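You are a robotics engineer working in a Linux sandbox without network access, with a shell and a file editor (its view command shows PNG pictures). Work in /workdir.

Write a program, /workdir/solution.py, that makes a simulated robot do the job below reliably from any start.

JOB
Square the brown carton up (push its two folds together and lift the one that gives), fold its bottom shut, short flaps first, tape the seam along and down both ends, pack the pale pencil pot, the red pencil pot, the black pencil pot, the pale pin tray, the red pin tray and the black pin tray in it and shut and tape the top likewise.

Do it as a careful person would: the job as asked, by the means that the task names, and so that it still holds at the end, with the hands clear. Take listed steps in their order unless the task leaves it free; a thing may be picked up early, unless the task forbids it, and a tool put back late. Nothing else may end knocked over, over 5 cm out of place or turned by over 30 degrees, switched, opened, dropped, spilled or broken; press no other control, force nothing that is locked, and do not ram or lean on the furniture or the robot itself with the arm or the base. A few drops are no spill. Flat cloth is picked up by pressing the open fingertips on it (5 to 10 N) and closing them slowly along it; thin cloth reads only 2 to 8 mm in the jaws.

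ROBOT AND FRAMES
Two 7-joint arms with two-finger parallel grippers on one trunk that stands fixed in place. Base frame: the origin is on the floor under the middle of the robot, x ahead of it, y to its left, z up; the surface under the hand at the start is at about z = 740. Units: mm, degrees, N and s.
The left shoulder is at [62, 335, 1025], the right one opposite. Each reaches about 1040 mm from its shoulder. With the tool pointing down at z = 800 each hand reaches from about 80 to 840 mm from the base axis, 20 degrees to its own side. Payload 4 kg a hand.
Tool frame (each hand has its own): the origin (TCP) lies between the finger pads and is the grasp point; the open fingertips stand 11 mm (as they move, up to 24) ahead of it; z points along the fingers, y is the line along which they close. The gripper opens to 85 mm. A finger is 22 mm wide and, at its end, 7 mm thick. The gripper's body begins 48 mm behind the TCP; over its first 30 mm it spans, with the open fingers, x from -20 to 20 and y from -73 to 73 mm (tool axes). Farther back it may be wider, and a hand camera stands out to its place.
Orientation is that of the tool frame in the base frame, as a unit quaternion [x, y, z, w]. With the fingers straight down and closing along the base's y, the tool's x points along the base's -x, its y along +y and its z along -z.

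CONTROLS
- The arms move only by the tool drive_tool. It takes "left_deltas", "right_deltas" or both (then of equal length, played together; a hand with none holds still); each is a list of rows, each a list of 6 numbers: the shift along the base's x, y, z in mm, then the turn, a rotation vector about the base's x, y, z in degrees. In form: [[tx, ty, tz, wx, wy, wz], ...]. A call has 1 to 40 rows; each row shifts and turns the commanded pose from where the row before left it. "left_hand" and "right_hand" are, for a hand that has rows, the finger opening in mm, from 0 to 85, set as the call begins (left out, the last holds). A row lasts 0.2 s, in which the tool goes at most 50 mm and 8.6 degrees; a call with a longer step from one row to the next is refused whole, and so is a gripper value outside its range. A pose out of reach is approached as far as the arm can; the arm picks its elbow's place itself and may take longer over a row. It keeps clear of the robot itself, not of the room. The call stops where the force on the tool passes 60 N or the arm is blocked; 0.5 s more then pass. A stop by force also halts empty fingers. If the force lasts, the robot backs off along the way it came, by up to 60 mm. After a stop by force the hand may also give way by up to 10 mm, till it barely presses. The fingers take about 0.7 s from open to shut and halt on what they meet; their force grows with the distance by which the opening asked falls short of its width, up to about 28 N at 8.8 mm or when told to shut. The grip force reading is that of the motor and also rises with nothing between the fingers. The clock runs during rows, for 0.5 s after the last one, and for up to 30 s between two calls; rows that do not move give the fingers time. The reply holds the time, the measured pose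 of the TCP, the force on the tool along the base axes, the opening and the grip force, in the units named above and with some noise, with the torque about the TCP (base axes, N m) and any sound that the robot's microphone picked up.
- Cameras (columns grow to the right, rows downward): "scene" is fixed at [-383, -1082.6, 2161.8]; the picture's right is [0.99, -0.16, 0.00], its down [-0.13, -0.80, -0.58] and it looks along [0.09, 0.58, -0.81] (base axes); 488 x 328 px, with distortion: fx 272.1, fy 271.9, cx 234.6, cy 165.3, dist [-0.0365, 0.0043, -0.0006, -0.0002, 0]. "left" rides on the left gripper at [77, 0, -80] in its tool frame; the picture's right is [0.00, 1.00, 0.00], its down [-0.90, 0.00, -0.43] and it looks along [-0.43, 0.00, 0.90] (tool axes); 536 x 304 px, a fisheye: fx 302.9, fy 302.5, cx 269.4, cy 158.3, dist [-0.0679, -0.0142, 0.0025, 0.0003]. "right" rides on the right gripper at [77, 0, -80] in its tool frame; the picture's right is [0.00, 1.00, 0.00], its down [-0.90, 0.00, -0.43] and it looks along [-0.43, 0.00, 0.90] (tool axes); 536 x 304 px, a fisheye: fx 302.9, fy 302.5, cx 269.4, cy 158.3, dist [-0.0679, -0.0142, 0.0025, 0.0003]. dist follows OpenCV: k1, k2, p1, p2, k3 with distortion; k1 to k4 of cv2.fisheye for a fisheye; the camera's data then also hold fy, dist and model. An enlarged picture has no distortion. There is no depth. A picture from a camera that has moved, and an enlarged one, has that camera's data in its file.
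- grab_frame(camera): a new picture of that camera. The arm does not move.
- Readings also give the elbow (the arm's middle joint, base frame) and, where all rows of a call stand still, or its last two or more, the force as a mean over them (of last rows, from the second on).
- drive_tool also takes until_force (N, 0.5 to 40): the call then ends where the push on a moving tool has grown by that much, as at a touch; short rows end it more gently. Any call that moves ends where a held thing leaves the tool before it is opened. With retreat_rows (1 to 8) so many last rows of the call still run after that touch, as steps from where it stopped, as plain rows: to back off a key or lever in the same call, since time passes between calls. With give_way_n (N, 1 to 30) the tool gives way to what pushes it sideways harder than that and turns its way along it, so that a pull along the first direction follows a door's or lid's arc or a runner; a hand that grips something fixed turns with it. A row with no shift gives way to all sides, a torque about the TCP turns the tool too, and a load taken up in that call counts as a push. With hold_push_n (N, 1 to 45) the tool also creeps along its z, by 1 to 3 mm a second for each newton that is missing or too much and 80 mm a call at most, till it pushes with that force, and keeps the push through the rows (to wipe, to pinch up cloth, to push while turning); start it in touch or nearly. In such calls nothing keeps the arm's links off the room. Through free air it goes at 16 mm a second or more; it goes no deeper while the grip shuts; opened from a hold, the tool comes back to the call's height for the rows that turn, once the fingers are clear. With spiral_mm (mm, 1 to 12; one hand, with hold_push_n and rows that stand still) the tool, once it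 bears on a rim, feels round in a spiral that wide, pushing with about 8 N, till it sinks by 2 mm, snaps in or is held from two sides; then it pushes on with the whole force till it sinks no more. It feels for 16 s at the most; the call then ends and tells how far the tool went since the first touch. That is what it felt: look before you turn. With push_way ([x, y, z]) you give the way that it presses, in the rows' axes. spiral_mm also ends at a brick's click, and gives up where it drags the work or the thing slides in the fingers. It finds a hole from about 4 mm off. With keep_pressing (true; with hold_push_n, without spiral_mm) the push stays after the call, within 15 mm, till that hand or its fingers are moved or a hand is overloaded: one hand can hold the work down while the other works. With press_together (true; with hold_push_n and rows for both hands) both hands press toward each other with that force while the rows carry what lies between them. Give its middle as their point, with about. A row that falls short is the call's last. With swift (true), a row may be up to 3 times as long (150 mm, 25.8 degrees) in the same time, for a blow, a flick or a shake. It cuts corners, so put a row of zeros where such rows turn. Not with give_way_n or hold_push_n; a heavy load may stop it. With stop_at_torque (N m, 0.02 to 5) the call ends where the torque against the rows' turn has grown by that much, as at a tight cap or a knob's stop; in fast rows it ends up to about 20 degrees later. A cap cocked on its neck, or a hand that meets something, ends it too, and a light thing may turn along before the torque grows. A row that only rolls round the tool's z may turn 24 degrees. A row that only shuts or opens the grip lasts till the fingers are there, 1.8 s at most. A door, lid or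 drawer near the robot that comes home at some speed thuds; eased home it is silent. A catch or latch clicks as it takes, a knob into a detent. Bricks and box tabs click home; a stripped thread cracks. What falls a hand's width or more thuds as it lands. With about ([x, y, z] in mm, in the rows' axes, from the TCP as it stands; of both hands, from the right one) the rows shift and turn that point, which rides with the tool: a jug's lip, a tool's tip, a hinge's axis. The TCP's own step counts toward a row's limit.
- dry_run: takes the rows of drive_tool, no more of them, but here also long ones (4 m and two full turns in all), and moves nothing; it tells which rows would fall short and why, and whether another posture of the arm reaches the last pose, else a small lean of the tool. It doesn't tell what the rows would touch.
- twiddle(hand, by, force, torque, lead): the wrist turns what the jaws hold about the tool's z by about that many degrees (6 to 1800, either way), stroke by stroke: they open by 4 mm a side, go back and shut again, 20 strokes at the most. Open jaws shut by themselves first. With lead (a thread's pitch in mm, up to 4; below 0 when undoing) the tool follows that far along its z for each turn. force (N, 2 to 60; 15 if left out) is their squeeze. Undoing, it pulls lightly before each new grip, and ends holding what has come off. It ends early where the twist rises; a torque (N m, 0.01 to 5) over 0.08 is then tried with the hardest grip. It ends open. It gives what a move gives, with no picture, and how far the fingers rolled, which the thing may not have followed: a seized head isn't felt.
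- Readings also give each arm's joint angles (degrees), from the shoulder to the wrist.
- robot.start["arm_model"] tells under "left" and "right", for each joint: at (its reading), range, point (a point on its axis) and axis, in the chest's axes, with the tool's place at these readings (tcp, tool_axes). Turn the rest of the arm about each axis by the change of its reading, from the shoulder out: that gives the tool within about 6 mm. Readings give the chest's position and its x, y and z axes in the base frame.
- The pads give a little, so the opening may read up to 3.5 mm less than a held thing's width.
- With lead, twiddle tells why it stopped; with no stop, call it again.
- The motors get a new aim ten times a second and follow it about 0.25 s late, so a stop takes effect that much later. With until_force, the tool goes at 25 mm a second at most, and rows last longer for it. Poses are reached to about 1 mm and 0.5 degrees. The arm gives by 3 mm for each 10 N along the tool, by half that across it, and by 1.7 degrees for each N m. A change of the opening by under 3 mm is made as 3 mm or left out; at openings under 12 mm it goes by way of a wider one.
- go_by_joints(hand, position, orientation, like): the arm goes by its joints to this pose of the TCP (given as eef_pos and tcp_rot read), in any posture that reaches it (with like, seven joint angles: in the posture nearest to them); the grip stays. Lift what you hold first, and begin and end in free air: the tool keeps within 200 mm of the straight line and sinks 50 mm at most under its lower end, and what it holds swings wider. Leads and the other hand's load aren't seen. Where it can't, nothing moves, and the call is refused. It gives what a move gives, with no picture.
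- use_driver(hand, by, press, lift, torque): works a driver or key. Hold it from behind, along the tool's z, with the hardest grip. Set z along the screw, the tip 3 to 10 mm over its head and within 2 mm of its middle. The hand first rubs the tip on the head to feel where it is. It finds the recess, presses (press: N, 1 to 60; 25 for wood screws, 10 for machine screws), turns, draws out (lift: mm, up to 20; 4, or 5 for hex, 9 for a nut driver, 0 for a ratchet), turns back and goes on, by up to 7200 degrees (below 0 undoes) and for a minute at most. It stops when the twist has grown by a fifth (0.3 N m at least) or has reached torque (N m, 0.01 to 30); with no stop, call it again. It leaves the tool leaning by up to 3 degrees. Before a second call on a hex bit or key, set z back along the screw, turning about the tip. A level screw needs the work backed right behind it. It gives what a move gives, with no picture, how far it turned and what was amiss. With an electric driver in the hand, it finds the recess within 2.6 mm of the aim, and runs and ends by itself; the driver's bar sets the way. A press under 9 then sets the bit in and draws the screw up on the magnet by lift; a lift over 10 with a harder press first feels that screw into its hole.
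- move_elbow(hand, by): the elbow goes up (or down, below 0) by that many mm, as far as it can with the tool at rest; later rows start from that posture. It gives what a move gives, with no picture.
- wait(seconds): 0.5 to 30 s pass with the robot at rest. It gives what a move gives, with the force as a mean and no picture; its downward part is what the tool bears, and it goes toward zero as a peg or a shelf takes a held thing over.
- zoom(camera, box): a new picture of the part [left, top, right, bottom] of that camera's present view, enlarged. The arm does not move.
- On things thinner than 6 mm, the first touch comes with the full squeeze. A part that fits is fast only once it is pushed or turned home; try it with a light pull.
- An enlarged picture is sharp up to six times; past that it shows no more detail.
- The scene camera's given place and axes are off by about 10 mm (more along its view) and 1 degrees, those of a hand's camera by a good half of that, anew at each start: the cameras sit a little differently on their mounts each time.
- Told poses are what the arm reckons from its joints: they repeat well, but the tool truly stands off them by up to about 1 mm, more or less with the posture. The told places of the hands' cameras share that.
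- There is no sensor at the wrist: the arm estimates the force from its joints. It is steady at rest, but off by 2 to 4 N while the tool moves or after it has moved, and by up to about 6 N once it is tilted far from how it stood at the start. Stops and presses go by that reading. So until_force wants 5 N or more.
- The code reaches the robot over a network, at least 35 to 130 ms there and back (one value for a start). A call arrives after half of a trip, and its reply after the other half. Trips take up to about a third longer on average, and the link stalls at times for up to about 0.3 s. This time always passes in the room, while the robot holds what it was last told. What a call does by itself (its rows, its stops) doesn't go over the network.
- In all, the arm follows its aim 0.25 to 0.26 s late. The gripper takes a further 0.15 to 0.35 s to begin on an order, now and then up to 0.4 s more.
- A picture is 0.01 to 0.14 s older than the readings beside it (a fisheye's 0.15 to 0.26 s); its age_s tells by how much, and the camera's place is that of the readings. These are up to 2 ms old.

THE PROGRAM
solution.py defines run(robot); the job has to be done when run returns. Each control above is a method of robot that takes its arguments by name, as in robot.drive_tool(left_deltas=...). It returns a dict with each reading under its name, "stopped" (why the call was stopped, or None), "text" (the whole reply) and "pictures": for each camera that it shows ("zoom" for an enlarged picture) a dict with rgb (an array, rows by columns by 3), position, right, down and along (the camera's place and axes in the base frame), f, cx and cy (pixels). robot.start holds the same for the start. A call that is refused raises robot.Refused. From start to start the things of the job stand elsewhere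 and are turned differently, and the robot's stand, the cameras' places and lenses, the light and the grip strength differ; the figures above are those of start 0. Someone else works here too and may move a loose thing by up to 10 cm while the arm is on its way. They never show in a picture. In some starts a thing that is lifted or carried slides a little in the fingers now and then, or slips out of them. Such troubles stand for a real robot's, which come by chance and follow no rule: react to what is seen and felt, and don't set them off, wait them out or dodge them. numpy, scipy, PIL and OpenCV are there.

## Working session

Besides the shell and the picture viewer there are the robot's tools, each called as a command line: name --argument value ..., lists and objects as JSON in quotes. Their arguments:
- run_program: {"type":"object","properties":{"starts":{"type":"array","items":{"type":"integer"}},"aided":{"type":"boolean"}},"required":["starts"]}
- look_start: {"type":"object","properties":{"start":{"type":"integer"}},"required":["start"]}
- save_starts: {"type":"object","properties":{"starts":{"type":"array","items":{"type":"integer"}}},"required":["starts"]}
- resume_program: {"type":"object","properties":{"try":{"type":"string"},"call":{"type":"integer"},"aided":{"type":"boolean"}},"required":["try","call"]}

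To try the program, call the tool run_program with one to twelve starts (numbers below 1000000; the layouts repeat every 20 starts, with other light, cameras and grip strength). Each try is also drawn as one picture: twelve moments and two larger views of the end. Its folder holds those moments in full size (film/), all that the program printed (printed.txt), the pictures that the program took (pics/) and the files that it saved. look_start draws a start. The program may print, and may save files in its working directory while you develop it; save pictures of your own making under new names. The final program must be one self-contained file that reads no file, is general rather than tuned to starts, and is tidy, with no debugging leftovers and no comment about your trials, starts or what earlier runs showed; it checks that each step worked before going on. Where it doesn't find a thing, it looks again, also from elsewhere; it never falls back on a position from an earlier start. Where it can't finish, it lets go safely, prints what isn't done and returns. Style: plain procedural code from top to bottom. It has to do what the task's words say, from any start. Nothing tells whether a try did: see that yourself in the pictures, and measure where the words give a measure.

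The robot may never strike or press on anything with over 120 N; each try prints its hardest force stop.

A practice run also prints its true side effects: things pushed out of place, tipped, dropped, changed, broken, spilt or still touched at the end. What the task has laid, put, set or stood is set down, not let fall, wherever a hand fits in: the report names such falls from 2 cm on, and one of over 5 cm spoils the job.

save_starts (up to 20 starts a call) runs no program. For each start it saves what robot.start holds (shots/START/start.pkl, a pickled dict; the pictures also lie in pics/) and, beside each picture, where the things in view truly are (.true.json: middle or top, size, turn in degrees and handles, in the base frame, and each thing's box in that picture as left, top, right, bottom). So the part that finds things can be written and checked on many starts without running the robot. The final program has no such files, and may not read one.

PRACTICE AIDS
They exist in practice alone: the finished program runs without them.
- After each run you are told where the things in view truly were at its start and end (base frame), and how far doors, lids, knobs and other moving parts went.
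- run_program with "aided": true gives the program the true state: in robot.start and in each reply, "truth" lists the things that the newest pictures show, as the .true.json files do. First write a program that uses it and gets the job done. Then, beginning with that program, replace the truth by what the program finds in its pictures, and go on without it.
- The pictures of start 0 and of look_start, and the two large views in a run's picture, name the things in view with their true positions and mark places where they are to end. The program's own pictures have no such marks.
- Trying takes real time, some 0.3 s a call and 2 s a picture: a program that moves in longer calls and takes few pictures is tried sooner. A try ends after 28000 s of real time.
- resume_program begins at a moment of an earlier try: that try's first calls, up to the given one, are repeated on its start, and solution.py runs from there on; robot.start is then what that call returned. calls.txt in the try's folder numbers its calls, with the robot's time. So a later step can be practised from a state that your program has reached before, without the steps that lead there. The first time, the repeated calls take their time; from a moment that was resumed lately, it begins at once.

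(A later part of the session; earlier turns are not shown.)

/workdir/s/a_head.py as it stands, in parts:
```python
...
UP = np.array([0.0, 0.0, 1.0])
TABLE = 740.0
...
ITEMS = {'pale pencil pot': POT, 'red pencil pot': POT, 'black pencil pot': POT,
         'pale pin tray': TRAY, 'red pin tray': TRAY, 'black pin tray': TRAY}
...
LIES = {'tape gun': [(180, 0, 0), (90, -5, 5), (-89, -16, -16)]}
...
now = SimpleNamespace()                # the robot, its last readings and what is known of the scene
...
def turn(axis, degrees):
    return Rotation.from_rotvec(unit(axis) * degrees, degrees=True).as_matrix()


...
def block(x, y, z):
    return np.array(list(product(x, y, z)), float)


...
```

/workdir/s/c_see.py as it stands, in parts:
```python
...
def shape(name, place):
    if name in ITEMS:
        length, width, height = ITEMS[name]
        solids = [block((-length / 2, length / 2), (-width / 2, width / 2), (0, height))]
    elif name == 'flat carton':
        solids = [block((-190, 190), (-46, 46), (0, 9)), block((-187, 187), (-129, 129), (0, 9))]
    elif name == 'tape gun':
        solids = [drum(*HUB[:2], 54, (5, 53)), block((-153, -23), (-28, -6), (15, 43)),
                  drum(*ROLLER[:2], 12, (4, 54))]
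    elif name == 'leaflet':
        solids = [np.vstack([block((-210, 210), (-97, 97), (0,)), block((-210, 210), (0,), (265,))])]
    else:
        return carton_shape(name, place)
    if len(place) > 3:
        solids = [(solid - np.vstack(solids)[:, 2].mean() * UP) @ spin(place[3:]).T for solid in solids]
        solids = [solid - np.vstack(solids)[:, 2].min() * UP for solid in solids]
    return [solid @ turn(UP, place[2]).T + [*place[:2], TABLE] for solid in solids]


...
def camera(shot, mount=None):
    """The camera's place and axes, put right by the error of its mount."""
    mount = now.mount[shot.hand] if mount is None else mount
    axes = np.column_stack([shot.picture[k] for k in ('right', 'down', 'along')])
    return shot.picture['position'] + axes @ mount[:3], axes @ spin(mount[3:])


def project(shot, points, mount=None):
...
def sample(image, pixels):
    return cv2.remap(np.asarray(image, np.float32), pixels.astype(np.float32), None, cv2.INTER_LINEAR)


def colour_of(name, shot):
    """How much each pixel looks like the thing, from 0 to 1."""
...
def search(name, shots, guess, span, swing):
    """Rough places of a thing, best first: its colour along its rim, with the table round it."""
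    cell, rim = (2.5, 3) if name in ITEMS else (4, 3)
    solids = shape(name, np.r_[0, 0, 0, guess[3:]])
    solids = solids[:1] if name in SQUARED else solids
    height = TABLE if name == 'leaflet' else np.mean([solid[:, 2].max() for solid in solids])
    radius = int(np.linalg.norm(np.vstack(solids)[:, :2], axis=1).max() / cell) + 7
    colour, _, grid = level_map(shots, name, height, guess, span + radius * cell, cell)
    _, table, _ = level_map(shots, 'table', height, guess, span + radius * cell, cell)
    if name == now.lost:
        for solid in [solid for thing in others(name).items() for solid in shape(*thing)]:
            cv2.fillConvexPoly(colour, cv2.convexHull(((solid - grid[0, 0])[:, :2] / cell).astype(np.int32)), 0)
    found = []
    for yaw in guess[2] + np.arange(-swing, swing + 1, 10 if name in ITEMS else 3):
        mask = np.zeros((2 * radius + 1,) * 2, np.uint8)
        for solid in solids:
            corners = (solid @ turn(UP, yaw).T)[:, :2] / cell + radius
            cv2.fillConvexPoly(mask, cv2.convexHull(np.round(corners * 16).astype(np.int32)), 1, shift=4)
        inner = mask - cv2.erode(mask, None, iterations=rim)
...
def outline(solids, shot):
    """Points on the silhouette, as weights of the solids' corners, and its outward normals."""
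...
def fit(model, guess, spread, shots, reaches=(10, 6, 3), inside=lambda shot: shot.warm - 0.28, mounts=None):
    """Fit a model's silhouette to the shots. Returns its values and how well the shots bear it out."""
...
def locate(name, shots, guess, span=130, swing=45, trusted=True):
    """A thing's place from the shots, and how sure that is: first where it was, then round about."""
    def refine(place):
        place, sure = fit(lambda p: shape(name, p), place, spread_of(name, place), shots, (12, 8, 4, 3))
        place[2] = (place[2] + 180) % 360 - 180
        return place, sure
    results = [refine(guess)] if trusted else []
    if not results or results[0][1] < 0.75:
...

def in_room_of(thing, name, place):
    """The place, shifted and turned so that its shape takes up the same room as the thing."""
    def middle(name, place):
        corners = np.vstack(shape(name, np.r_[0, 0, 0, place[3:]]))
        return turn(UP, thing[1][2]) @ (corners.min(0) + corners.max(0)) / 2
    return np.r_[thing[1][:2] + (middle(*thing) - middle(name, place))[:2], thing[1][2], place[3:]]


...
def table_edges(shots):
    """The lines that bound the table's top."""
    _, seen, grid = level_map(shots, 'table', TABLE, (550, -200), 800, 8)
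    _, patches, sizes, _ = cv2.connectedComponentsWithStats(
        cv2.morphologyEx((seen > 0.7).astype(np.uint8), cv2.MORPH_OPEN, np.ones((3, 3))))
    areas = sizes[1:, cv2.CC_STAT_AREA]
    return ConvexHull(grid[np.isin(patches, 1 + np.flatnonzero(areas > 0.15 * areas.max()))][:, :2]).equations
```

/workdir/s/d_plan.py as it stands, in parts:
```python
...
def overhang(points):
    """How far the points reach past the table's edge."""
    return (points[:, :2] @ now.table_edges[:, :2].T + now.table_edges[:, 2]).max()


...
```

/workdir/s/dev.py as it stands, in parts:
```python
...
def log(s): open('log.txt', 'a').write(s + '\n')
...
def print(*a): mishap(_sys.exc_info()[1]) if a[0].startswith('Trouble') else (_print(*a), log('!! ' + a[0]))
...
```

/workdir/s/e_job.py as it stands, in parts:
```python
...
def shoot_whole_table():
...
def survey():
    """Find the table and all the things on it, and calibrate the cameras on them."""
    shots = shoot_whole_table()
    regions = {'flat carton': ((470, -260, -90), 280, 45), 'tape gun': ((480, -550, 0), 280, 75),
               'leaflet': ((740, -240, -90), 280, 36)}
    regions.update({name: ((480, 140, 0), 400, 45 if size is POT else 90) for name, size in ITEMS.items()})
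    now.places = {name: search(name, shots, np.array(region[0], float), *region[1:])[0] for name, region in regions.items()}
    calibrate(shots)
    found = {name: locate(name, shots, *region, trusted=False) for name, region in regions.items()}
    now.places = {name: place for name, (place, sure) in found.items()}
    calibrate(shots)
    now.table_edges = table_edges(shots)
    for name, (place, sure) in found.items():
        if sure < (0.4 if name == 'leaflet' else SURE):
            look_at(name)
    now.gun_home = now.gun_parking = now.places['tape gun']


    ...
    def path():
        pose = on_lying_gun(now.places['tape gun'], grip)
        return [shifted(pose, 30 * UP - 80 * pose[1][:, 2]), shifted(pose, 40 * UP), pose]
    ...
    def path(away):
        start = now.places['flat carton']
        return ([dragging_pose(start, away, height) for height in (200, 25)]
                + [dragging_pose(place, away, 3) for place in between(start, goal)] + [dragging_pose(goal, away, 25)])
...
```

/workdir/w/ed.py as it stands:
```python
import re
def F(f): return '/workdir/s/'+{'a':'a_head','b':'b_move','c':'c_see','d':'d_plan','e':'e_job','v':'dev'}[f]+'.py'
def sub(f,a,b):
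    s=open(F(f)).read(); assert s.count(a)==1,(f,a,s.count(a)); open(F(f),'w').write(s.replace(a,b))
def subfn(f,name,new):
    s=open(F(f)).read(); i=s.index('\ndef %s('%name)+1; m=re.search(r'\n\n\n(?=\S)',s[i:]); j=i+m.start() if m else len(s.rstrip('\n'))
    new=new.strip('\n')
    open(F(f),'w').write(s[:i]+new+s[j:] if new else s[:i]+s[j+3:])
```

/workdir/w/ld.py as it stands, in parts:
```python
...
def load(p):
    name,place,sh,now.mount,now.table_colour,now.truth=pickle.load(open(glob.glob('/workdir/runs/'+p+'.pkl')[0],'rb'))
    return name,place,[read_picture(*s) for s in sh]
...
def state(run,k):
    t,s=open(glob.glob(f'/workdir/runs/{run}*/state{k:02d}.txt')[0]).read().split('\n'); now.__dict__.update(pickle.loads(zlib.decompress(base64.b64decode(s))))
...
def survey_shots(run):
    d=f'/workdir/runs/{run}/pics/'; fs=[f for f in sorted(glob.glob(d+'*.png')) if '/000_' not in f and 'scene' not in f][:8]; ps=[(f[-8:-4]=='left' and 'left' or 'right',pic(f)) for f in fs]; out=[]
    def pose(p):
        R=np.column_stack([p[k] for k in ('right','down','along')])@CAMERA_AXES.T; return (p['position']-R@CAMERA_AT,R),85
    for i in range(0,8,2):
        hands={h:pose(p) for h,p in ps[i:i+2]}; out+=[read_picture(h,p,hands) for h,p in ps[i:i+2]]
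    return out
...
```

View /workdir/w/o.png

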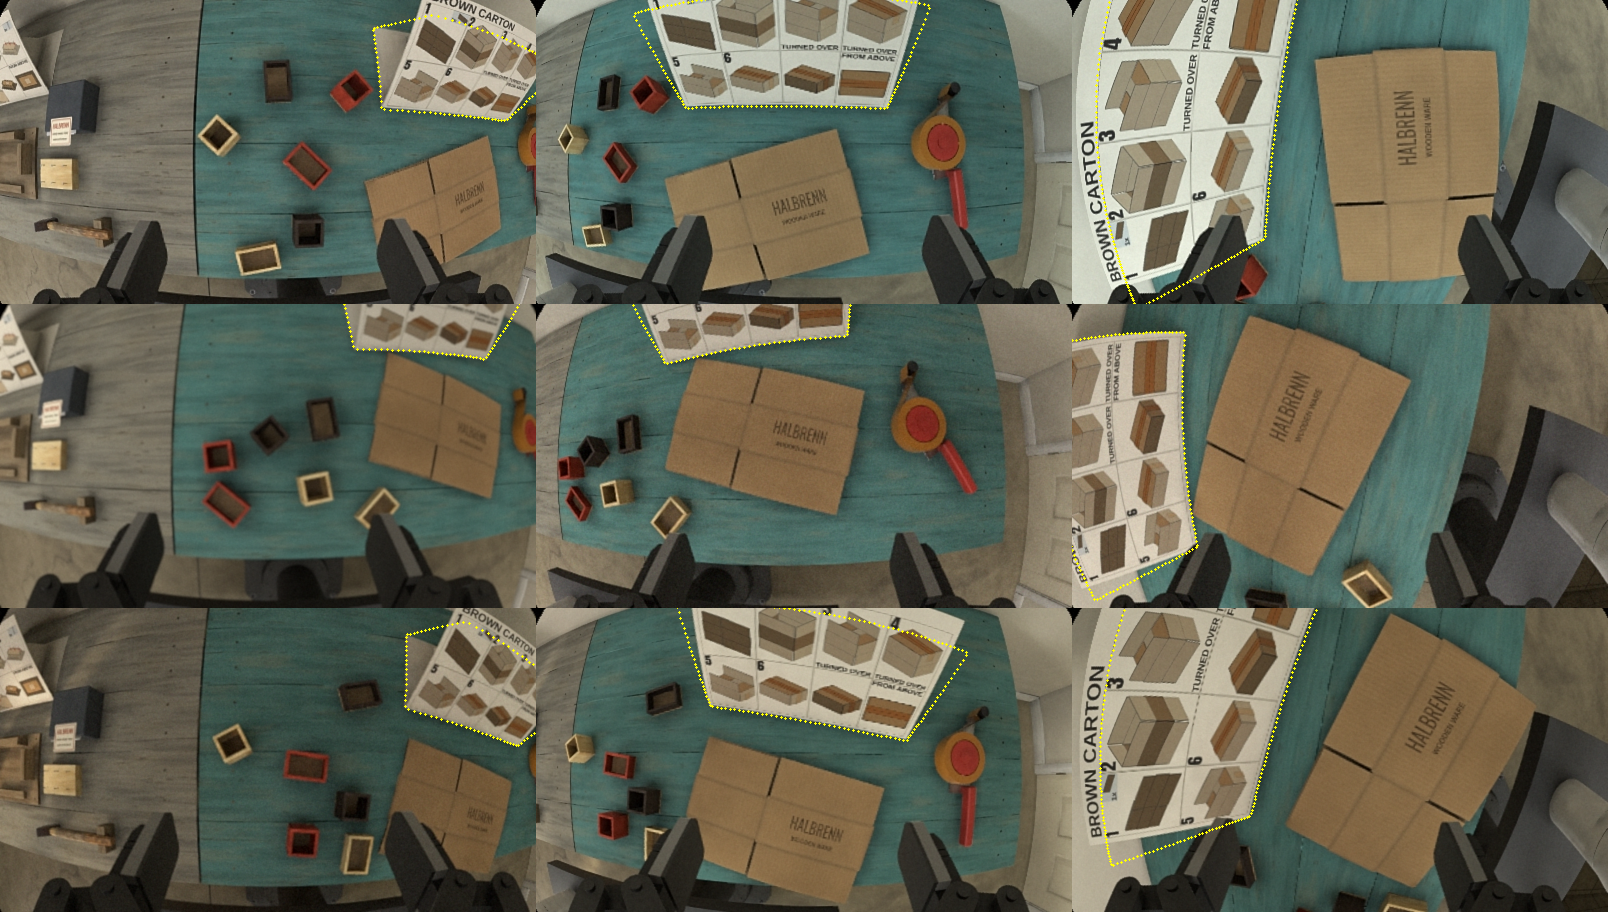

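```bash
cd /workdir/w; cat > t23.py <<'E'
from ld import *
TR={3:(707,-235,-90),4:(732,-130,-83),8:(689,-332,-90),10:(737,-88,-94),11:(707,-335,-90),14:(653,-150,-87),15:(737,-213,-82),19:(680,-397,-99)}
for run in ('086_start88','081_start59','083_start74','081_start55','086_start91'):
    state(run,1); shots=survey_shots(run); true=np.array(TR[int(run[-2:])%20],float)
    def model(p):
        return [np.vstack([block((-210, 210), (-97, 97), (0,)), block((-210, 210), (p[3],), (p[4],))]) @ turn(UP, p[2]).T + [*p[:2], TABLE]]
    print(run,true,[fit(model,np.r_[true,y,265],np.array([20,20,15,20,.1]),shots,(12,8,4,3)) for y in (0,37)])
seen=set()
for d in sorted(glob.glob('/workdir/runs/08[136]*')):
    run=d.split('/')[-1]; k=int(run[-2:])%20
    state(run,1); print(k,now.places['leaflet'],round(overhang(now.places['leaflet'][None])), max(round(overhang(p[None])) for n,p in now.places.items() if n!='leaflet'))
E
OMP_NUM_THREADS=1 python3 t23.py
```

```text
086_start88 [ 689. -332.  -90.] [(array([ 692.3 , -332.46,  -90.44,   47.09,  265.  ]), np.float64(0.9469214437367304)), (array([ 692.29, -332.51,  -90.44,   47.77,  265.  ]), np.float64(0.9469214437367304))]
081_start59 [ 680. -397.  -99.] [(array([ 683.78, -395.08,  -98.91,   48.09,  265.  ]), np.float64(0.9579439252336449)), (array([ 683.77, -395.08,  -98.9 ,   48.54,  265.  ]), np.float64(0.9579439252336449))]
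083_start74 [ 653. -150.  -87.] [(array([ 653.99, -150.63,  -87.29,   51.3 ,  265.  ]), np.float64(0.8557536466774717)), (array([ 653.98, -150.64,  -87.28,   51.74,  265.  ]), np.float64(0.8573743922204214))]
081_start55 [ 737. -213.  -82.] [(array([ 739.4 , -212.43,  -82.5 ,   46.24,  265.  ]), np.float64(0.927536231884058)), (array([ 739.38, -212.44,  -82.5 ,   46.98,  265.  ]), np.float64(0.9256198347107438))]
086_start91 [ 707. -335.  -90.] [(array([ 709.8 , -335.07,  -89.87,   44.76,  265.  ]), np.float64(0.945054945054945)), (array([ 709.79, -335.1 ,  -89.87,   45.69,  265.  ]), np.float64(0.945054945054945))]
0 [ 757.29 -368.67  -91.98] -176 -89
1 [ 853.92 -270.31  -84.36] -128 -102
2 [ 770.08 -365.12 -102.89] -212 -89
4 [ 732.5  -131.    -83.49] -200 -69
5 [ 709.35 -134.98  -90.07] -177 -77
9 [ 794.23 -192.58  -99.05] -188 -61
10 [738.25 -87.26 -93.79] -196 -74
12 [ 759.81 -282.41  -89.71] -174 -43
13 [ 801.91 -104.08  -92.41] -129 -112
15 [ 739.54 -212.04  -82.52] -194 -59
18 [ 833.86 -302.21  -85.3 ] -152 -64
19 [1031.08  -71.92  -89.61] 103 -72
4 [ 734.27 -130.42  -83.13] -200 -68
5 [ 707.73 -134.71  -89.94] -174 -82
6 [ 846.34 -200.03  -75.68] -190 -84
7 [ 763.35 -164.7   -93.75] -171 -70
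9 [ 793.46 -193.06  -98.86] -186 -61
10 [738.84 -88.76 -94.  ] -195 -76
12 [ 758.83 -283.19  -89.87] -174 -44
13 [ 802.33 -104.56  -92.42] -132 -111
14 [ 654.03 -150.45  -87.3 ] -231 -62
16 [ 758.19 -235.34  -90.03] -175 -69
17 [ 777.91 -230.3   -84.66] -153 -74
18 [ 835.44 -303.5   -85.45] -150 -66
0 [ 757.23 -368.39  -91.88] -177 -89
1 [ 853.1  -268.87  -84.2 ] -126 -102
2 [ 770.16 -366.26 -102.95] -211 -89
3 [ 708.15 -234.07  -89.84] -175 -43
4 [ 735.34 -129.09  -82.94] -199 -68
5 [ 707.79 -133.55  -89.77] -170 -83
6 [ 847.63 -197.72  -75.29] -187 -83
7 [ 763.66 -164.58  -93.81] -170 -69
8 [1035.88   12.07  -90.01] 102 -54
9 [ 793.68 -194.21  -99.12] -188 -62
10 [739.65 -87.3  -94.06] -194 -77
11 [ 709.95 -335.11  -89.88] -176 -37
```

```bash
cd /workdir/w; python3 - <<'E'
from ed import *
sub('c',"block((-210, 210), (0,), (265,))","block((-210, 210), (48,), (265,))")
E
for r in 80 83 84 85 86 88 89 91; do echo "== $r"; grep -n '^!!' ../runs/086_start$r/log.txt | cut -c1-170; done; cat vv.py
```

```text
== 80
41:!! 284 tape_seam:1792>lay_tape:1752>carry_gun:1510>move:293>check_hold:266 the tape gun has slipped out of the fingers
122:!! 799 pack:1881>shift_item:1830 the black pencil pot is no longer under the hand
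129:!! 873 pack:1881>shift_item:1837>move:293>check_hold:266 the black pencil pot has slipped out of the fingers
146:!! 1029 pack:1881>shift_item:1837>move:293>check_hold:266 the pale pin tray has slipped out of the fingers
159:!! 1124 pack:1881>shift_item:1837>move:293>check_hold:266 the red pin tray has slipped out of the fingers
172:!! 1221 pack:1881>shift_item:1837>move:293>check_hold:266 the black pin tray has slipped out of the fingers
188:!! 1301 pack:1881>shift_item:1830 the black pin tray is no longer under the hand
193:!! 1347 pack:1881>shift_item:1836>take:1375 the fingers missed the black pin tray
198:!! 1394 pack:1881>shift_item:1836>take:1375 the fingers missed the black pin tray
203:!! 1440 pack:1881>shift_item:1836>take:1375 the fingers missed the black pin tray
208:!! 1486 pack:1881>shift_item:1836>take:1375 the fingers missed the black pin tray
213:!! 1524 pack:1881>shift_item:1830 the black pin tray is no longer under the hand
218:!! 1571 pack:1881>shift_item:1836>take:1375 the fingers missed the black pin tray
223:!! 1612 pack:1881>shift_item:1830 the black pin tray is no longer under the hand
== 83
106:!! 623 pack:1881>shift_item:1830 the pale pencil pot is no longer under the hand
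111:!! 688 pack:1881>shift_item:1837>move:293>check_hold:266 the pale pencil pot has slipped out of the fingers
118:!! 760 pack:1881>shift_item:1837>move:293>check_hold:266 the pale pencil pot has slipped out of the fingers
125:!! 859 pack:1881>shift_item:1837>move:293>check_hold:266 the pale pencil pot has slipped out of the fingers
143:!! 1027 pack:1881>shift_item:1837>move:293>check_hold:266 the black pencil pot has slipped out of the fingers
181:!! 1468 pack:1881>shift_item:1837>move:293>check_hold:266 the black pin tray has slipped out of the fingers
200:!! 1554 pack:1879>tip_item:1858>come_near:1364 the black pin tray does not stay in one place
205:!! 1602 pack:1879>tip_item:1858>come_near:1355>travel:372>travel:367>move:308 the left hand did not get where it should left hand out of reach, approached as far as t
208:!! 1644 pack:1879>tip_item:1858>come_near:1355>travel:372>travel:367>move:308 the left hand did not get where it should left hand out of reach, approached as far as t
211:!! 1685 pack:1879>tip_item:1858>come_near:1355>travel:372>travel:367>move:308 the left hand did not get where it should left hand out of reach, approached as far as t
214:!! 1727 pack:1879>tip_item:1858>come_near:1355>travel:372>travel:367>move:308 the left hand did not get where it should left hand out of reach, approached as far as t
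217:!! 1768 pack:1879>tip_item:1858>come_near:1355>travel:372>travel:367>move:308 the left hand did not get where it should left hand out of reach, approached as far as t
220:!! 1808 pack:1879>tip_item:1858>come_near:1355>travel:372>travel:367>move:308 the left hand did not get where it should left hand out of reach, approached as far as t
223:!! 1851 pack:1879>tip_item:1858>come_near:1355>travel:372>travel:367>move:308 the left hand did not get where it should left hand out of reach, approached as far as t
== 84
108:!! 678 pack:1881>shift_item:1837>move:293>check_hold:266 the pale pencil pot has slipped out of the fingers
139:!! 986 pack:1881>shift_item:1830 the pale pin tray is no longer under the hand
156:!! 1120 pack:1881>shift_item:1837>move:293>check_hold:266 the black pin tray has slipped out of the fingers
172:!! 1199 pack:1881>shift_item:1830 the black pin tray is no longer under the hand
177:!! 1238 pack:1881>shift_item:1830 the black pin tray is no longer under the hand
182:!! 1278 pack:1881>shift_item:1830 the black pin tray is no longer under the hand
187:!! 1318 pack:1881>shift_item:1830 the black pin tray is no longer under the hand
192:!! 1366 pack:1881>shift_item:1836>take:1375 the fingers missed the black pin tray
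197:!! 1406 pack:1881>shift_item:1830 the black pin tray is no longer under the hand
200:!! 1448 pack:1881>shift_item:1826>come_near:1355>travel:372>travel:367>move:308 the right hand did not get where it should right hand out of reach, approached as far 
203:!! 1495 pack:1881>shift_item:1826>come_near:1355>travel:372>travel:367>move:308 the right hand did not get where it should right hand out of reach, approached as far 
== 85
22:!! 164 stand_bottom_up:1611>carry:1603 the carton is not fast between the hands
39:!! 283 look_again:1945>look_for:1342 the lying carton is not to be found
56:!! 384 look_again:1945>look_for:1342 the lying carton is not to be found
73:!! 506 look_again:1945>look_for:1342 the lying carton is not to be found
121:!! 812 tape_seam:1792>lay_tape:1752>carry_gun:1510>move:293>check_hold:266 the tape gun has slipped out of the fingers
222:!! 1452 pack:1881>shift_item:1836>take:1375 the fingers missed the red pencil pot
229:!! 1509 pack:1881>shift_item:1837>move:293>check_hold:266 the red pencil pot has slipped out of the fingers
261:!! 1959 pack:1882 the red pencil pot does not get into the carton
291:!! 2412 pack:1882 the red pencil pot does not get into the carton
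321:!! 2846 pack:1882 the red pencil pot does not get into the carton
351:!! 3265 pack:1882 the red pencil pot does not get into the carton
381:!! 3684 pack:1882 the red pencil pot does not get into the carton
412:!! 4082 pack:1882 the red pencil pot does not get into the carton
442:!! 4524 pack:1882 the red pencil pot does not get into the carton
== 86
38:!! 272 tape_seam:1792>lay_tape:1752>carry_gun:1510>move:293>check_hold:266 the tape gun has slipped out of the fingers
128:!! 922 pack:1881>shift_item:1837>move:293>check_hold:266 the black pencil pot has slipped out of the fingers heard: thud
143:!! The black pencil pot is not on the table; it is taken to have fallen into the carton
148:!! 1032 pack:1881>shift_item:1837>move:293>check_hold:266 the pale pin tray has slipped out of the fingers
172:!! 1171 pack:1879>tip_item:1861>take:1375 the fingers missed the pale pin tray
177:!! 1235 pack:1879>tip_item:1861>take:1375 the fingers missed the pale pin tray
184:!! 1294 pack:1879>tip_item:1858>come_near:1361 the pale pin tray has fallen over
208:!! 1585 pack:1881>shift_item:1830 the red pin tray is no longer under the hand
238:!! 1894 tape_seam:1792>lay_tape:1752>carry_gun:1510>move:293>check_hold:266 the tape gun has slipped out of the fingers
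== 88
41:!! 287 tape_seam:1792>lay_tape:1752>carry_gun:1510>move:293>check_hold:266 the tape gun has slipped out of the fingers
127:!! 892 pack:1881>shift_item:1837>move:293>check_hold:266 the red pencil pot has slipped out of the fingers
140:!! 988 pack:1879>tip_item:1860>descend:315 something is in the way of the fingers
143:!! 1023 pack:1879>tip_item:1858>come_near:1355>travel:372>travel:367>move:308 the right hand did not get where it should right hand out of reach, approached as far as
146:!! 1056 pack:1879>tip_item:1858>come_near:1355>travel:372>travel:367>move:308 the right hand did not get where it should right hand out of reach, approached as far as
150:!! 1098 pack:1879>tip_item:1860>descend:315 something is in the way of the fingers
153:!! 1136 pack:1879>tip_item:1858>come_near:1355>travel:372>travel:367>move:308 the right hand did not get where it should right hand out of reach, approached as far as
156:!! 1170 pack:1879>tip_item:1858>come_near:1355>travel:372>travel:367>move:308 the right hand did not get where it should right hand out of reach, approached as far as
159:!! 1205 pack:1879>tip_item:1858>come_near:1355>travel:372>travel:367>move:308 the right hand did not get where it should right hand out of reach, approached as far as
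163:!! 1248 pack:1879>tip_item:1860>descend:314>move:308 the right hand did not get where it should
== 89
106:!! 630 pack:1881>shift_item:1830 the pale pencil pot is no longer under the hand
118:!! 752 pack:1881>shift_item:1837>move:293>check_hold:266 the red pencil pot has slipped out of the fingers
128:!! 820 pack:1881>shift_item:1836>take:1375 the fingers missed the red pencil pot
134:!! 884 pack:1881>shift_item:1836>take:1375 the fingers missed the red pencil pot
139:!! 948 pack:1881>shift_item:1836>take:1375 the fingers missed the red pencil pot
146:!! 1021 pack:1881>shift_item:1830 the red pencil pot is no longer under the hand
152:!! 1082 pack:1881>shift_item:1836>take:1375 the fingers missed the red pencil pot
158:!! 1160 pack:1881>shift_item:1836>take:1375 the fingers missed the red pencil pot
164:!! 1233 pack:1881>shift_item:1836>take:1375 the fingers missed the red pencil pot
169:!! 1306 pack:1881>shift_item:1836>take:1375 the fingers missed the red pencil pot
== 91
38:!! 245 tape_seam:1792>lay_tape:1752>carry_gun:1510>move:293>check_hold:266 the tape gun has slipped out of the fingers
121:!! 792 pack:1881>shift_item:1837>move:293>check_hold:266 the pale pencil pot has slipped out of the fingers
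154:!! 1113 pack:1882 the pale pencil pot does not get into the carton
164:!! 1222 pack:1879>tip_item:1862>move:296>move:293>check_hold:266 the pale pencil pot has slipped out of the fingers
197:!! 1557 pack:1882 the pale pencil pot does not get into the carton
201:!! 1605 pack:1879>tip_item:1862>move:296>move:293>check_hold:266 the pale pencil pot has slipped out of the fingers
234:!! 1939 pack:1882 the pale pencil pot does not get into the carton
264:!! 2271 pack:1882 the pale pencil pot does not get into the carton
294:!! 2589 pack:1882 the pale pencil pot does not get into the carton
324:!! 2893 pack:1882 the pale pencil pot does not get into the carton
# vv.py run name : list saved views
import sys,glob,pickle,numpy as np
for f in sorted(glob.glob(f'/workdir/runs/{sys.argv[1]}/v*{sys.argv[2]}*.png'))[int(sys.argv[3]):int(sys.argv[4])]:
    p=f[:f.rindex('/')+5]+'.pkl'; n,pl,sh,*_=pickle.load(open(p,'rb')); print(p[-8:-4],len(sh),np.round(pl[:6]).astype(int),end=' | ')
print()
```

```bash
cd /workdir/w; cat > t24.py <<'E'
from ld import *
import hashlib
cases=[]
for d in sorted(glob.glob('/workdir/runs/0[6-8]*')):
    run=d.split('/')[-1]
    if not os.path.exists(d+'/log.txt') or not re.search(r'(pot|tray) has slipped',open(d+'/log.txt').read()): continue
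    seen=set()
    for f in sorted(glob.glob(d+'/v*_*p[io]*.png')):
        if not ('pot' in f or 'tray' in f): continue
        p=f[:f.rindex('/')+5]+'.pkl'
        name,place,sh,mount,tc,truth=pickle.load(open(p,'rb'))
        h=(name,hashlib.md5(sh[0][1]['rgb'].tobytes()).hexdigest())
        if h in seen: continue
        seen.add(h); t=[t for t in truth if t['name']==name]
        cases.append((run,p[-8:-4],name,len(sh),t[0] if t else None,place))
pickle.dump(cases,open('itemcases.pkl','wb'))
from collections import Counter
print(len(cases),Counter((c[0],) for c in cases))
print(Counter((c[3],c[4] and round(c[4]['tilt']/45)*45) for c in cases))
print([c for c in cases if c[4] and c[4]['tilt']>45][:2])
E
sed -i 's/^import hashlib/import hashlib,re/' t24.py; OMP_NUM_THREADS=1 python3 t24.py; sed -n 118,132p ../runs/086_start89/log.txt | cut -c1-150;  sed -n 127,140p ../runs/086_start88/log.txt | cut -c1-150; sed -n 148,175p ../runs/086_start86/log.txt | cut -c1-150
```

```text
770 Counter({('086_start85',): 136, ('086_start91',): 119, ('086_start80',): 46, ('086_start86',): 46, ('086_start83',): 45, ('086_start84',): 40, ('086_start89',): 31, ('086_start87',): 29, ('086_start90',): 28, ('086_start81',): 26, ('078_start36',): 25, ('078_start25',): 24, ('083_start69',): 22, ('078_start23',): 20, ('083_start70',): 20, ('078_start27',): 19, ('086_start82',): 19, ('074_start12',): 18, ('073_start0',): 15, ('060_start1',): 14, ('085_start70',): 12, ('086_start88',): 10, ('071_start3',): 6})
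Counter({(1, 0): 367, (1, 90): 201, (1, 180): 96, (1, None): 43, (2, 90): 21, (1, 45): 19, (2, 0): 12, (2, 45): 5, (8, 90): 4, (8, 45): 2})
[('073_start0', 'v031', 'red pencil pot', 1, {'name': 'red pencil pot', 'centre': [331.0, -192.0, 766.0], 'size': [52.0, 52.0, 70.0], 'yaw': 59.0, 'tilt': 90, 'foot_top_z': [740.0, 792.0]}, array([470.26, -77.36, -79.9 ])), ('073_start0', 'v032', 'red pencil pot', 2, {'name': 'red pencil pot', 'centre': [331.0, -192.0, 766.0], 'size': [52.0, 52.0, 70.0], 'yaw': 59.0, 'tilt': 90, 'foot_top_z': [740.0, 792.0]}, array([ 335.74, -192.46, -120.44]))]
!! 752 pack:1881>shift_item:1837>move:293>check_hold:266 the red pencil pot has slipped out of the fingers
  780 upright carton [ 427 -245  -70   -1    0    2  -12  -19   90   90   90   90] 0.95 err [-0.9 -0.5  0. ] lt=0 rt=-0 bt=-13 ft=-20 lw=89
  780 upright carton [ 427 -245  -70   -1    0    2  -12  -19   90   90   90   90] 0.95 err [-0.9 -0.5  0. ] lt=0 rt=-0 bt=-13 ft=-20 lw=89
  790 red pencil pot [360.1  43.2 168. ] 0.36 err [36.1 -5.8  0. ]
  790 red pencil pot [361.9  41.1 168.5  -0.   90.   -0. ] 0.40 err [37.9 -7.9  0.5]
  790 red pencil pot [361.9  41.1 168.5  -0.   90.   -0. ] 0.40 err [37.9 -7.9  0.5]
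  797 red pencil pot [332.6  47.  169.4] 1.00 err [ 8.6 -2.   1.4]
  797 red pencil pot [332.6  47.  169.4] 1.00 err [ 8.6 -2.   1.4]
  810 red pencil pot [322.3  48.9 168. ] 0.91 err [-1.7 -0.1  0. ]
  812 red pencil pot [315.   50.4 168. ] 0.81 err [-9.   1.4  0. ]
!! 820 pack:1881>shift_item:1836>take:1375 the fingers missed the red pencil pot
  843 upright carton [ 427 -245  -70   -1    0    2  -12  -19   90   90   90   90] 0.95 err [-1.  -0.6  0. ] lt=0 rt=-0 bt=-13 ft=-20 lw=89
  843 upright carton [ 427 -245  -70   -1    0    2  -12  -19   90   90   90   90] 0.95 err [-1.  -0.6  0. ] lt=0 rt=-0 bt=-13 ft=-20 lw=89
  866 red pencil pot [333.3  52.5 168.6] 0.85 err [ 7.3 -2.5  0.6]
  874 red pencil pot [324.1  55.1 167.9] 1.00 err [-1.9  0.1 -0.1]
!! 892 pack:1881>shift_item:1837>move:293>check_hold:266 the red pencil pot has slipped out of the fingers
  919 upright carton [ 468 -337  -80    0    1    1  -17  -14   90   90   90   90] 0.93 err [ 0.8 -0.1  0. ] rb=90 lt=0 rt=0 bt=-18 ft=-16 lw=90
  919 upright carton [ 468 -337  -80    0    1    1  -17  -14   90   90   90   90] 0.93 err [ 0.8 -0.1  0. ] rb=90 lt=0 rt=0 bt=-18 ft=-16 lw=90
  933 red pencil pot [ 573.9 -196.1  -77.1] 0.56 err [-1.1  7.9  0.9]
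  933 red pencil pot [ 575.8 -204.6  -76.9    0.    90.    -0. ] 0.78 err [ 0.8 -0.6  1.1]
  933 red pencil pot [ 575.8 -204.6  -76.9    0.    90.    -0. ] 0.78 err [ 0.8 -0.6  1.1]
  942 red pencil pot [ 464.4   34.2 -134.3] 0.39 err [-110.6  238.2   33.7]
  942 red pencil pot [ 471.    40.7 -134.2   -0.    90.    -0. ] 0.67 err [-104.   244.7   33.8]
  942 red pencil pot [ 471.    40.7 -134.2   -0.    90.    -0. ] 0.67 err [-104.   244.7   33.8]
  964 red pencil pot [ 510.2 -245.6   13.5] 0.60 err [-64.8 -41.6   1.5]
  964 red pencil pot [ 575.8 -204.6  -77.2    0.    90.     0. ] 0.97 err [ 0.8 -0.6  0.8]
  964 red pencil pot [ 575.8 -204.6  -77.2    0.    90.     0. ] 0.97 err [ 0.8 -0.6  0.8]
  985 red pencil pot [ 574.5 -204.4  -76.7   -0.    90.     0. ] 1.00 err [-0.5 -0.4  1.3]
!! 988 pack:1879>tip_item:1860>descend:315 something is in the way of the fingers
!! 1032 pack:1881>shift_item:1837>move:293>check_hold:266 the pale pin tray has slipped out of the fingers
  1058 upright carton [ 491 -275  -69    0    2    1  -18  -13   90   90   90   90] 0.97 err [1.1 1.9 0. ] rt=-0 lt=1 bt=-19 ft=-14 lw=90
  1058 upright carton [ 491 -275  -69    0    2    1  -18  -13   90   90   90   90] 0.97 err [1.1 1.9 0. ] rt=-0 lt=1 bt=-19 ft=-14 lw=90
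  1078 pale pin tray [ 463.7 -120.2  -15.2] 0.65 err [ 5.7  1.8 -0.2]
  1078 pale pin tray [ 445.8 -115.7  -15.     0.    90.     0. ] 0.59 err [-12.2   6.3   0. ]
  1078 pale pin tray [ 462.7 -109.3   -6.2   90.    -0.     0. ] 0.52 err [ 4.7 12.7  8.8]
  1078 pale pin tray [ 463.7 -120.2  -15.2] 0.65 err [ 5.7  1.8 -0.2]
  1086 pale pin tray [ 464.4 -120.8  -15.9] 0.78 err [ 6.4  1.2 -0.9]
  1086 pale pin tray [ 449.9 -115.9  -16.4   -0.    90.     0. ] 0.63 err [-8.1  6.1 -1.4]
  1086 pale pin tray [ 462.8 -110.1  -11.6   90.    -0.     0. ] 0.44 err [ 4.8 11.9  3.4]
  1086 pale pin tray [ 464.4 -120.8  -15.9] 0.78 err [ 6.4  1.2 -0.9]
  1103 pale pin tray [ 472.8 -101.3   33.8] 0.24 err [14.8 20.7 48.8]
  1103 pale pin tray [ 453.1 -114.    41.9   -0.    90.    -0. ] 0.53 err [-4.9  8.  56.9]
  1103 pale pin tray [ 461.8 -106.6   34.4   90.    -0.     0. ] 0.31 err [ 3.8 15.4 49.4]
  1103 pale pin tray [ 453.1 -114.    41.9   -0.    90.    -0. ] 0.53 err [-4.9  8.  56.9]
  1124 pale pin tray [ 465.  -119.6  -14. ] 0.83 err [7.  2.4 1. ]
  1124 pale pin tray [ 474.3 -122.6  -17.3    0.    90.    -0. ] 0.59 err [16.3 -0.6 -2.3]
  1124 pale pin tray [ 463.  -109.4  167.1   90.     0.    -0. ] 0.61 err [ 5.  12.6  2.1]
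  1124 pale pin tray [ 465.  -119.6  -14. ] 0.83 err [7.  2.4 1. ]
  1137 pale pin tray [ 453.9 -135.3  -80.8] 0.51 err [ -4.1 -13.3 -65.8]
  1151 pale pin tray [ 462.9 -116.8   -9.7] 0.87 err [4.9 5.2 5.3]
  1151 pale pin tray [ 442.2 -115.5  165.4   -0.    90.    -0. ] 0.56 err [-15.8   6.5   0.4]
  1151 pale pin tray [ 462.5 -109.4   -8.6   90.     0.    -0. ] 0.67 err [ 4.5 12.6  6.4]
  1151 pale pin tray [ 462.9 -116.8   -9.7] 0.87 err [4.9 5.2 5.3]
!! 1171 pack:1879>tip_item:1861>take:1375 the fingers missed the pale pin tray
  1196 upright carton [ 491 -276  -69    0    3    2  -18  -13   90   90   90   90] 0.97 err [1.1 1.5 0. ] rt=-0 lt=1 bt=-19 ft=-14 lw=90
  1196 upright carton [ 491 -276  -69    0    3    2  -18  -13   90   90   90   90] 0.97 err [1.1 1.5 0. ] rt=-0 lt=1 bt=-19 ft=-14 lw=90
  1212 pale pin tray [ 456.9 -140.8   71.3] 0.61 err [ -1.1 -14.8 -89.7]
```

```bash
cd /workdir/w; cat > t25.py <<'E'
import pickle
cases=pickle.load(open('itemcases.pkl','rb'))
last=None
for c in cases:
    t=c[4]
    if t and (t['tilt'] not in (0,1,89,90,91,179,180) or c[3]>1):
        print(c[:4],t['centre'],t['yaw'],t['tilt'])
E
python3 t25.py; cat sh.py
```

```text
('073_start0', 'v032', 'red pencil pot', 2) [331.0, -192.0, 766.0] 59.0 90
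('074_start12', 'v049', 'black pencil pot', 2) [613.0, 106.0, 775.0] 85.0 0
('085_start70', 'v008', 'black pencil pot', 2) [424.0, -181.0, 775.0] 71.0 0
('086_start80', 'v051', 'black pencil pot', 2) [531.0, 124.0, 766.0] 178.0 90
('086_start80', 'v061', 'pale pin tray', 2) [393.0, -131.0, 757.0] -111.0 0
('086_start80', 'v068', 'red pin tray', 2) [511.0, -137.0, 757.0] 123.0 0
('086_start80', 'v075', 'black pin tray', 2) [459.0, -429.0, 790.0] -170.0 57
('086_start80', 'v078', 'black pin tray', 2) [459.0, -429.0, 790.0] -170.0 57
('086_start80', 'v081', 'black pin tray', 8) [459.0, -429.0, 790.0] -170.0 57
('086_start80', 'v082', 'black pin tray', 1) [459.0, -429.0, 790.0] -170.0 57
('086_start80', 'v083', 'black pin tray', 1) [459.0, -429.0, 790.0] -170.0 57
('086_start80', 'v084', 'black pin tray', 1) [459.0, -429.0, 790.0] -170.0 57
('086_start80', 'v086', 'black pin tray', 1) [459.0, -429.0, 790.0] -170.0 57
('086_start80', 'v087', 'black pin tray', 1) [459.0, -429.0, 790.0] -170.0 57
('086_start80', 'v089', 'black pin tray', 1) [459.0, -429.0, 790.0] -170.0 57
('086_start80', 'v090', 'black pin tray', 1) [459.0, -429.0, 790.0] -170.0 57
('086_start80', 'v092', 'black pin tray', 1) [459.0, -429.0, 790.0] -170.0 57
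('086_start80', 'v093', 'black pin tray', 1) [459.0, -429.0, 790.0] -170.0 57
('086_start80', 'v095', 'black pin tray', 1) [459.0, -429.0, 790.0] -170.0 57
('086_start80', 'v096', 'black pin tray', 1) [459.0, -429.0, 790.0] -170.0 57
('086_start80', 'v098', 'black pin tray', 1) [459.0, -429.0, 790.0] -170.0 57
('086_start80', 'v099', 'black pin tray', 1) [459.0, -429.0, 790.0] -170.0 57
('086_start80', 'v101', 'black pin tray', 1) [459.0, -429.0, 790.0] -170.0 57
('086_start80', 'v102', 'black pin tray', 1) [459.0, -429.0, 790.0] -170.0 57
('086_start80', 'v104', 'black pin tray', 1) [459.0, -429.0, 790.0] -170.0 57
('086_start80', 'v105', 'black pin tray', 1) [459.0, -429.0, 790.0] -170.0 57
('086_start81', 'v053', 'red pencil pot', 2) [608.0, -112.0, 766.0] 103.0 90
('086_start81', 'v072', 'pale pin tray', 2) [376.0, -153.0, 757.0] -34.0 0
('086_start82', 'v056', 'pale pin tray', 2) [396.0, -158.0, 757.0] -178.0 0
('086_start83', 'v040', 'pale pencil pot', 2) [638.0, 196.0, 775.0] -29.0 0
('086_start83', 'v044', 'pale pencil pot', 2) [524.0, 198.0, 775.0] -31.0 0
('086_start83', 'v048', 'pale pencil pot', 2) [524.0, 198.0, 775.0] -31.0 0
('086_start83', 'v058', 'black pencil pot', 2) [281.0, -242.0, 766.0] -99.0 90
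('086_start83', 'v082', 'black pin tray', 2) [401.0, -307.0, 804.0] 112.0 93
('086_start83', 'v085', 'black pin tray', 2) [401.0, -307.0, 804.0] 112.0 93
('086_start83', 'v088', 'black pin tray', 8) [401.0, -307.0, 804.0] 112.0 93
('086_start83', 'v091', 'black pin tray', 1) [401.0, -307.0, 804.0] 112.0 93
('086_start83', 'v092', 'black pin tray', 1) [401.0, -307.0, 804.0] 112.0 93
('086_start83', 'v093', 'black pin tray', 1) [401.0, -307.0, 804.0] 112.0 93
('086_start83', 'v094', 'black pin tray', 1) [401.0, -307.0, 804.0] 112.0 93
('086_start83', 'v096', 'black pin tray', 1) [401.0, -307.0, 804.0] 112.0 93
('086_start83', 'v097', 'black pin tray', 1) [401.0, -307.0, 804.0] 112.0 93
('086_start84', 'v039', 'pale pencil pot', 2) [433.0, -206.0, 775.0] -166.0 0
('086_start84', 'v068', 'black pin tray', 2) [342.0, -303.0, 807.0] -32.0 90
('086_start84', 'v071', 'black pin tray', 2) [342.0, -303.0, 807.0] -32.0 90
('086_start84', 'v074', 'black pin tray', 8) [342.0, -303.0, 807.0] -32.0 90
('086_start85', 'v120', 'red pencil pot', 2) [569.0, -71.0, 766.0] -105.0 90
('086_start86', 'v051', 'black pencil pot', 2) [188.0, -34.0, 72.0] -42.0 90
('086_start86', 'v053', 'black pencil pot', 2) [188.0, -34.0, 72.0] -42.0 90
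('086_start86', 'v055', 'black pencil pot', 8) [188.0, -34.0, 72.0] -42.0 90
('086_start86', 'v057', 'black pencil pot', 2) [188.0, -34.0, 72.0] -42.0 90
('086_start86', 'v062', 'pale pin tray', 2) [458.0, -122.0, 782.0] -15.0 53
('086_start86', 'v065', 'pale pin tray', 2) [458.0, -122.0, 782.0] -15.0 53
('086_start86', 'v068', 'pale pin tray', 8) [458.0, -122.0, 782.0] -15.0 53
('086_start86', 'v071', 'pale pin tray', 2) [458.0, -122.0, 782.0] -15.0 53
('086_start86', 'v074', 'pale pin tray', 1) [458.0, -122.0, 782.0] -15.0 53
('086_start86', 'v075', 'pale pin tray', 1) [458.0, -122.0, 782.0] -15.0 53
('086_start87', 'v059', 'pale pin tray', 2) [462.0, -108.0, 766.0] 155.0 90
('086_start87', 'v069', 'pale pin tray', 2) [422.0, -77.0, 757.0] 109.0 0
('086_start88', 'v051', 'red pencil pot', 2) [575.0, -204.0, 766.0] 12.0 90
('086_start88', 'v053', 'red pencil pot', 2) [575.0, -204.0, 766.0] 12.0 90
('086_start88', 'v055', 'red pencil pot', 8) [575.0, -204.0, 766.0] 12.0 90
('086_start89', 'v046', 'red pencil pot', 2) [324.0, 49.0, 766.0] 78.0 90
('086_start89', 'v048', 'red pencil pot', 2) [324.0, 49.0, 766.0] 78.0 90
('086_start90', 'v048', 'red pencil pot', 2) [553.0, -88.0, 766.0] -155.0 90
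('086_start90', 'v075', 'black pin tray', 2) [433.0, -68.0, 757.0] -173.0 0
('086_start91', 'v046', 'pale pencil pot', 2) [224.0, -201.0, 766.0] -124.0 90
('086_start91', 'v073', 'pale pencil pot', 2) [381.0, -90.0, 766.0] -122.0 90
('086_start91', 'v096', 'pale pencil pot', 2) [383.0, -101.0, 766.0] -121.0 90
# sh.py out.png run:time:name ... : the saved views whose log line has that time (last of that name)
import sys,glob,re,cv2,numpy as np
def vfile(run,t,k=-1):
    L=[l for l in open(f'/workdir/runs/{run}/log.txt')]
    return L
ims=[]
for a in sys.argv[1:]:
    f=sorted(glob.glob('/workdir/runs/'+a+'*.png'))[0]; im=cv2.imread(f)[:,:1072]
    ims.append(np.hstack([im,np.zeros((304,1072-im.shape[1],3),np.uint8)]))
cv2.imwrite('/workdir/w/o.png',np.vstack(ims))
```

```bash
cd /workdir/w; python3 - <<'E'
from ed import *
subfn('d','overhang','''
def overhang(points, axis=None):
    """How far the points reach past the table's edge."""
    return (points[..., :2] @ now.table_edges[:, :2].T + now.table_edges[:, 2]).max(axis)
''')
sub('c',"""    if name == now.lost:
        for solid in [solid""","""    colour *= overhang(grid, -1) < (15 if name in ITEMS else np.inf)
    if name == now.lost:
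        for solid in [solid""")
sub('c',"""        place[2] = (place[2] + 180) % 360 - 180
        return place, sure
""","""        place[2] = (place[2] + 180) % 360 - 180
        return place, sure * (overhang(place) < -5)
""")
sub('c','''def in_room_of(''','''def spill(name, place, shots):
    """The share of a thing's outline beyond which its colour goes on."""
    solids, beyond = shape(name, place), []
    for shot in shots:
        weights, normals = outline(solids, shot)
        pixels = project(shot, weights @ np.vstack(solids)) + 4 * normals
        beyond += list(sample(colour_of(name, shot) * shot.clear, pixels[None])[0])
    return np.mean(beyond)


def in_room_of(''')
sub('e',"""    shots = shoot_whole_table()
    regions""","""    shots = shoot_whole_table()
    now.table_edges = table_edges(shots)
    regions""")
E
cat > t26.py <<'E'
from ld import *
cases=pickle.load(open('itemcases.pkl','rb'))
for run,v,name,n,t,place in cases:
    if n==1 or not run.startswith('08'): continue
    state(run,8+list(ITEMS).index(name)); now.lost=name
    _,_,shots=load(f'{run}/{v}')
    guess=np.r_[np.array(t['centre'][:2])+[40,-30],0]
    if n==2:
        eye,ax=camera(shots[0]); aim=eye+ax[:,2]*(TABLE+60-eye[2])/ax[2,2]; guess[:2]=aim[:2]+[25,0]
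    out=[]
    for lie in [()]+LIES[name]:
        p,s=locate(name,shots,np.r_[guess,lie],130 if n==2 else 600,180); out.append('%s %.2f sp %.2f |'%((p[:2]-t['centre'][:2]).round().astype(int),s,spill(name,p,shots)))
    print(run[-2:],v,name[:10],n,'tilt',t['tilt'],'z',int(t['centre'][2]),(guess[:2]-t['centre'][:2]).round().astype(int),*out,flush=True)
E
time OMP_NUM_THREADS=1 python3 t26.py
```

```text
Traceback (most recent call last):
  File "/workdir/w/t26.py", line 5, in <module>
    state(run,8+list(ITEMS).index(name)); now.lost=name
    ~~~~~^^^^^^^^^^^^^^^^^^^^^^^^^^^^^^^
  File "/workdir/w/ld.py", line 12, in state
    t,s=open(glob.glob(f'/workdir/runs/{run}*/state{k:02d}.txt')[0]).read().split('\n'); now.__dict__.update(pickle.loads(zlib.decompress(base64.b64decode(s))))
             ~~~~~~~~~~~~~~~~~~~~~~~~~~~~~~~~~~~~~~~~~~~~~~~~~~~^^^
IndexError: list index out of range

real	0m0.636s
user	0m0.550s
sys	0m0.074s
```

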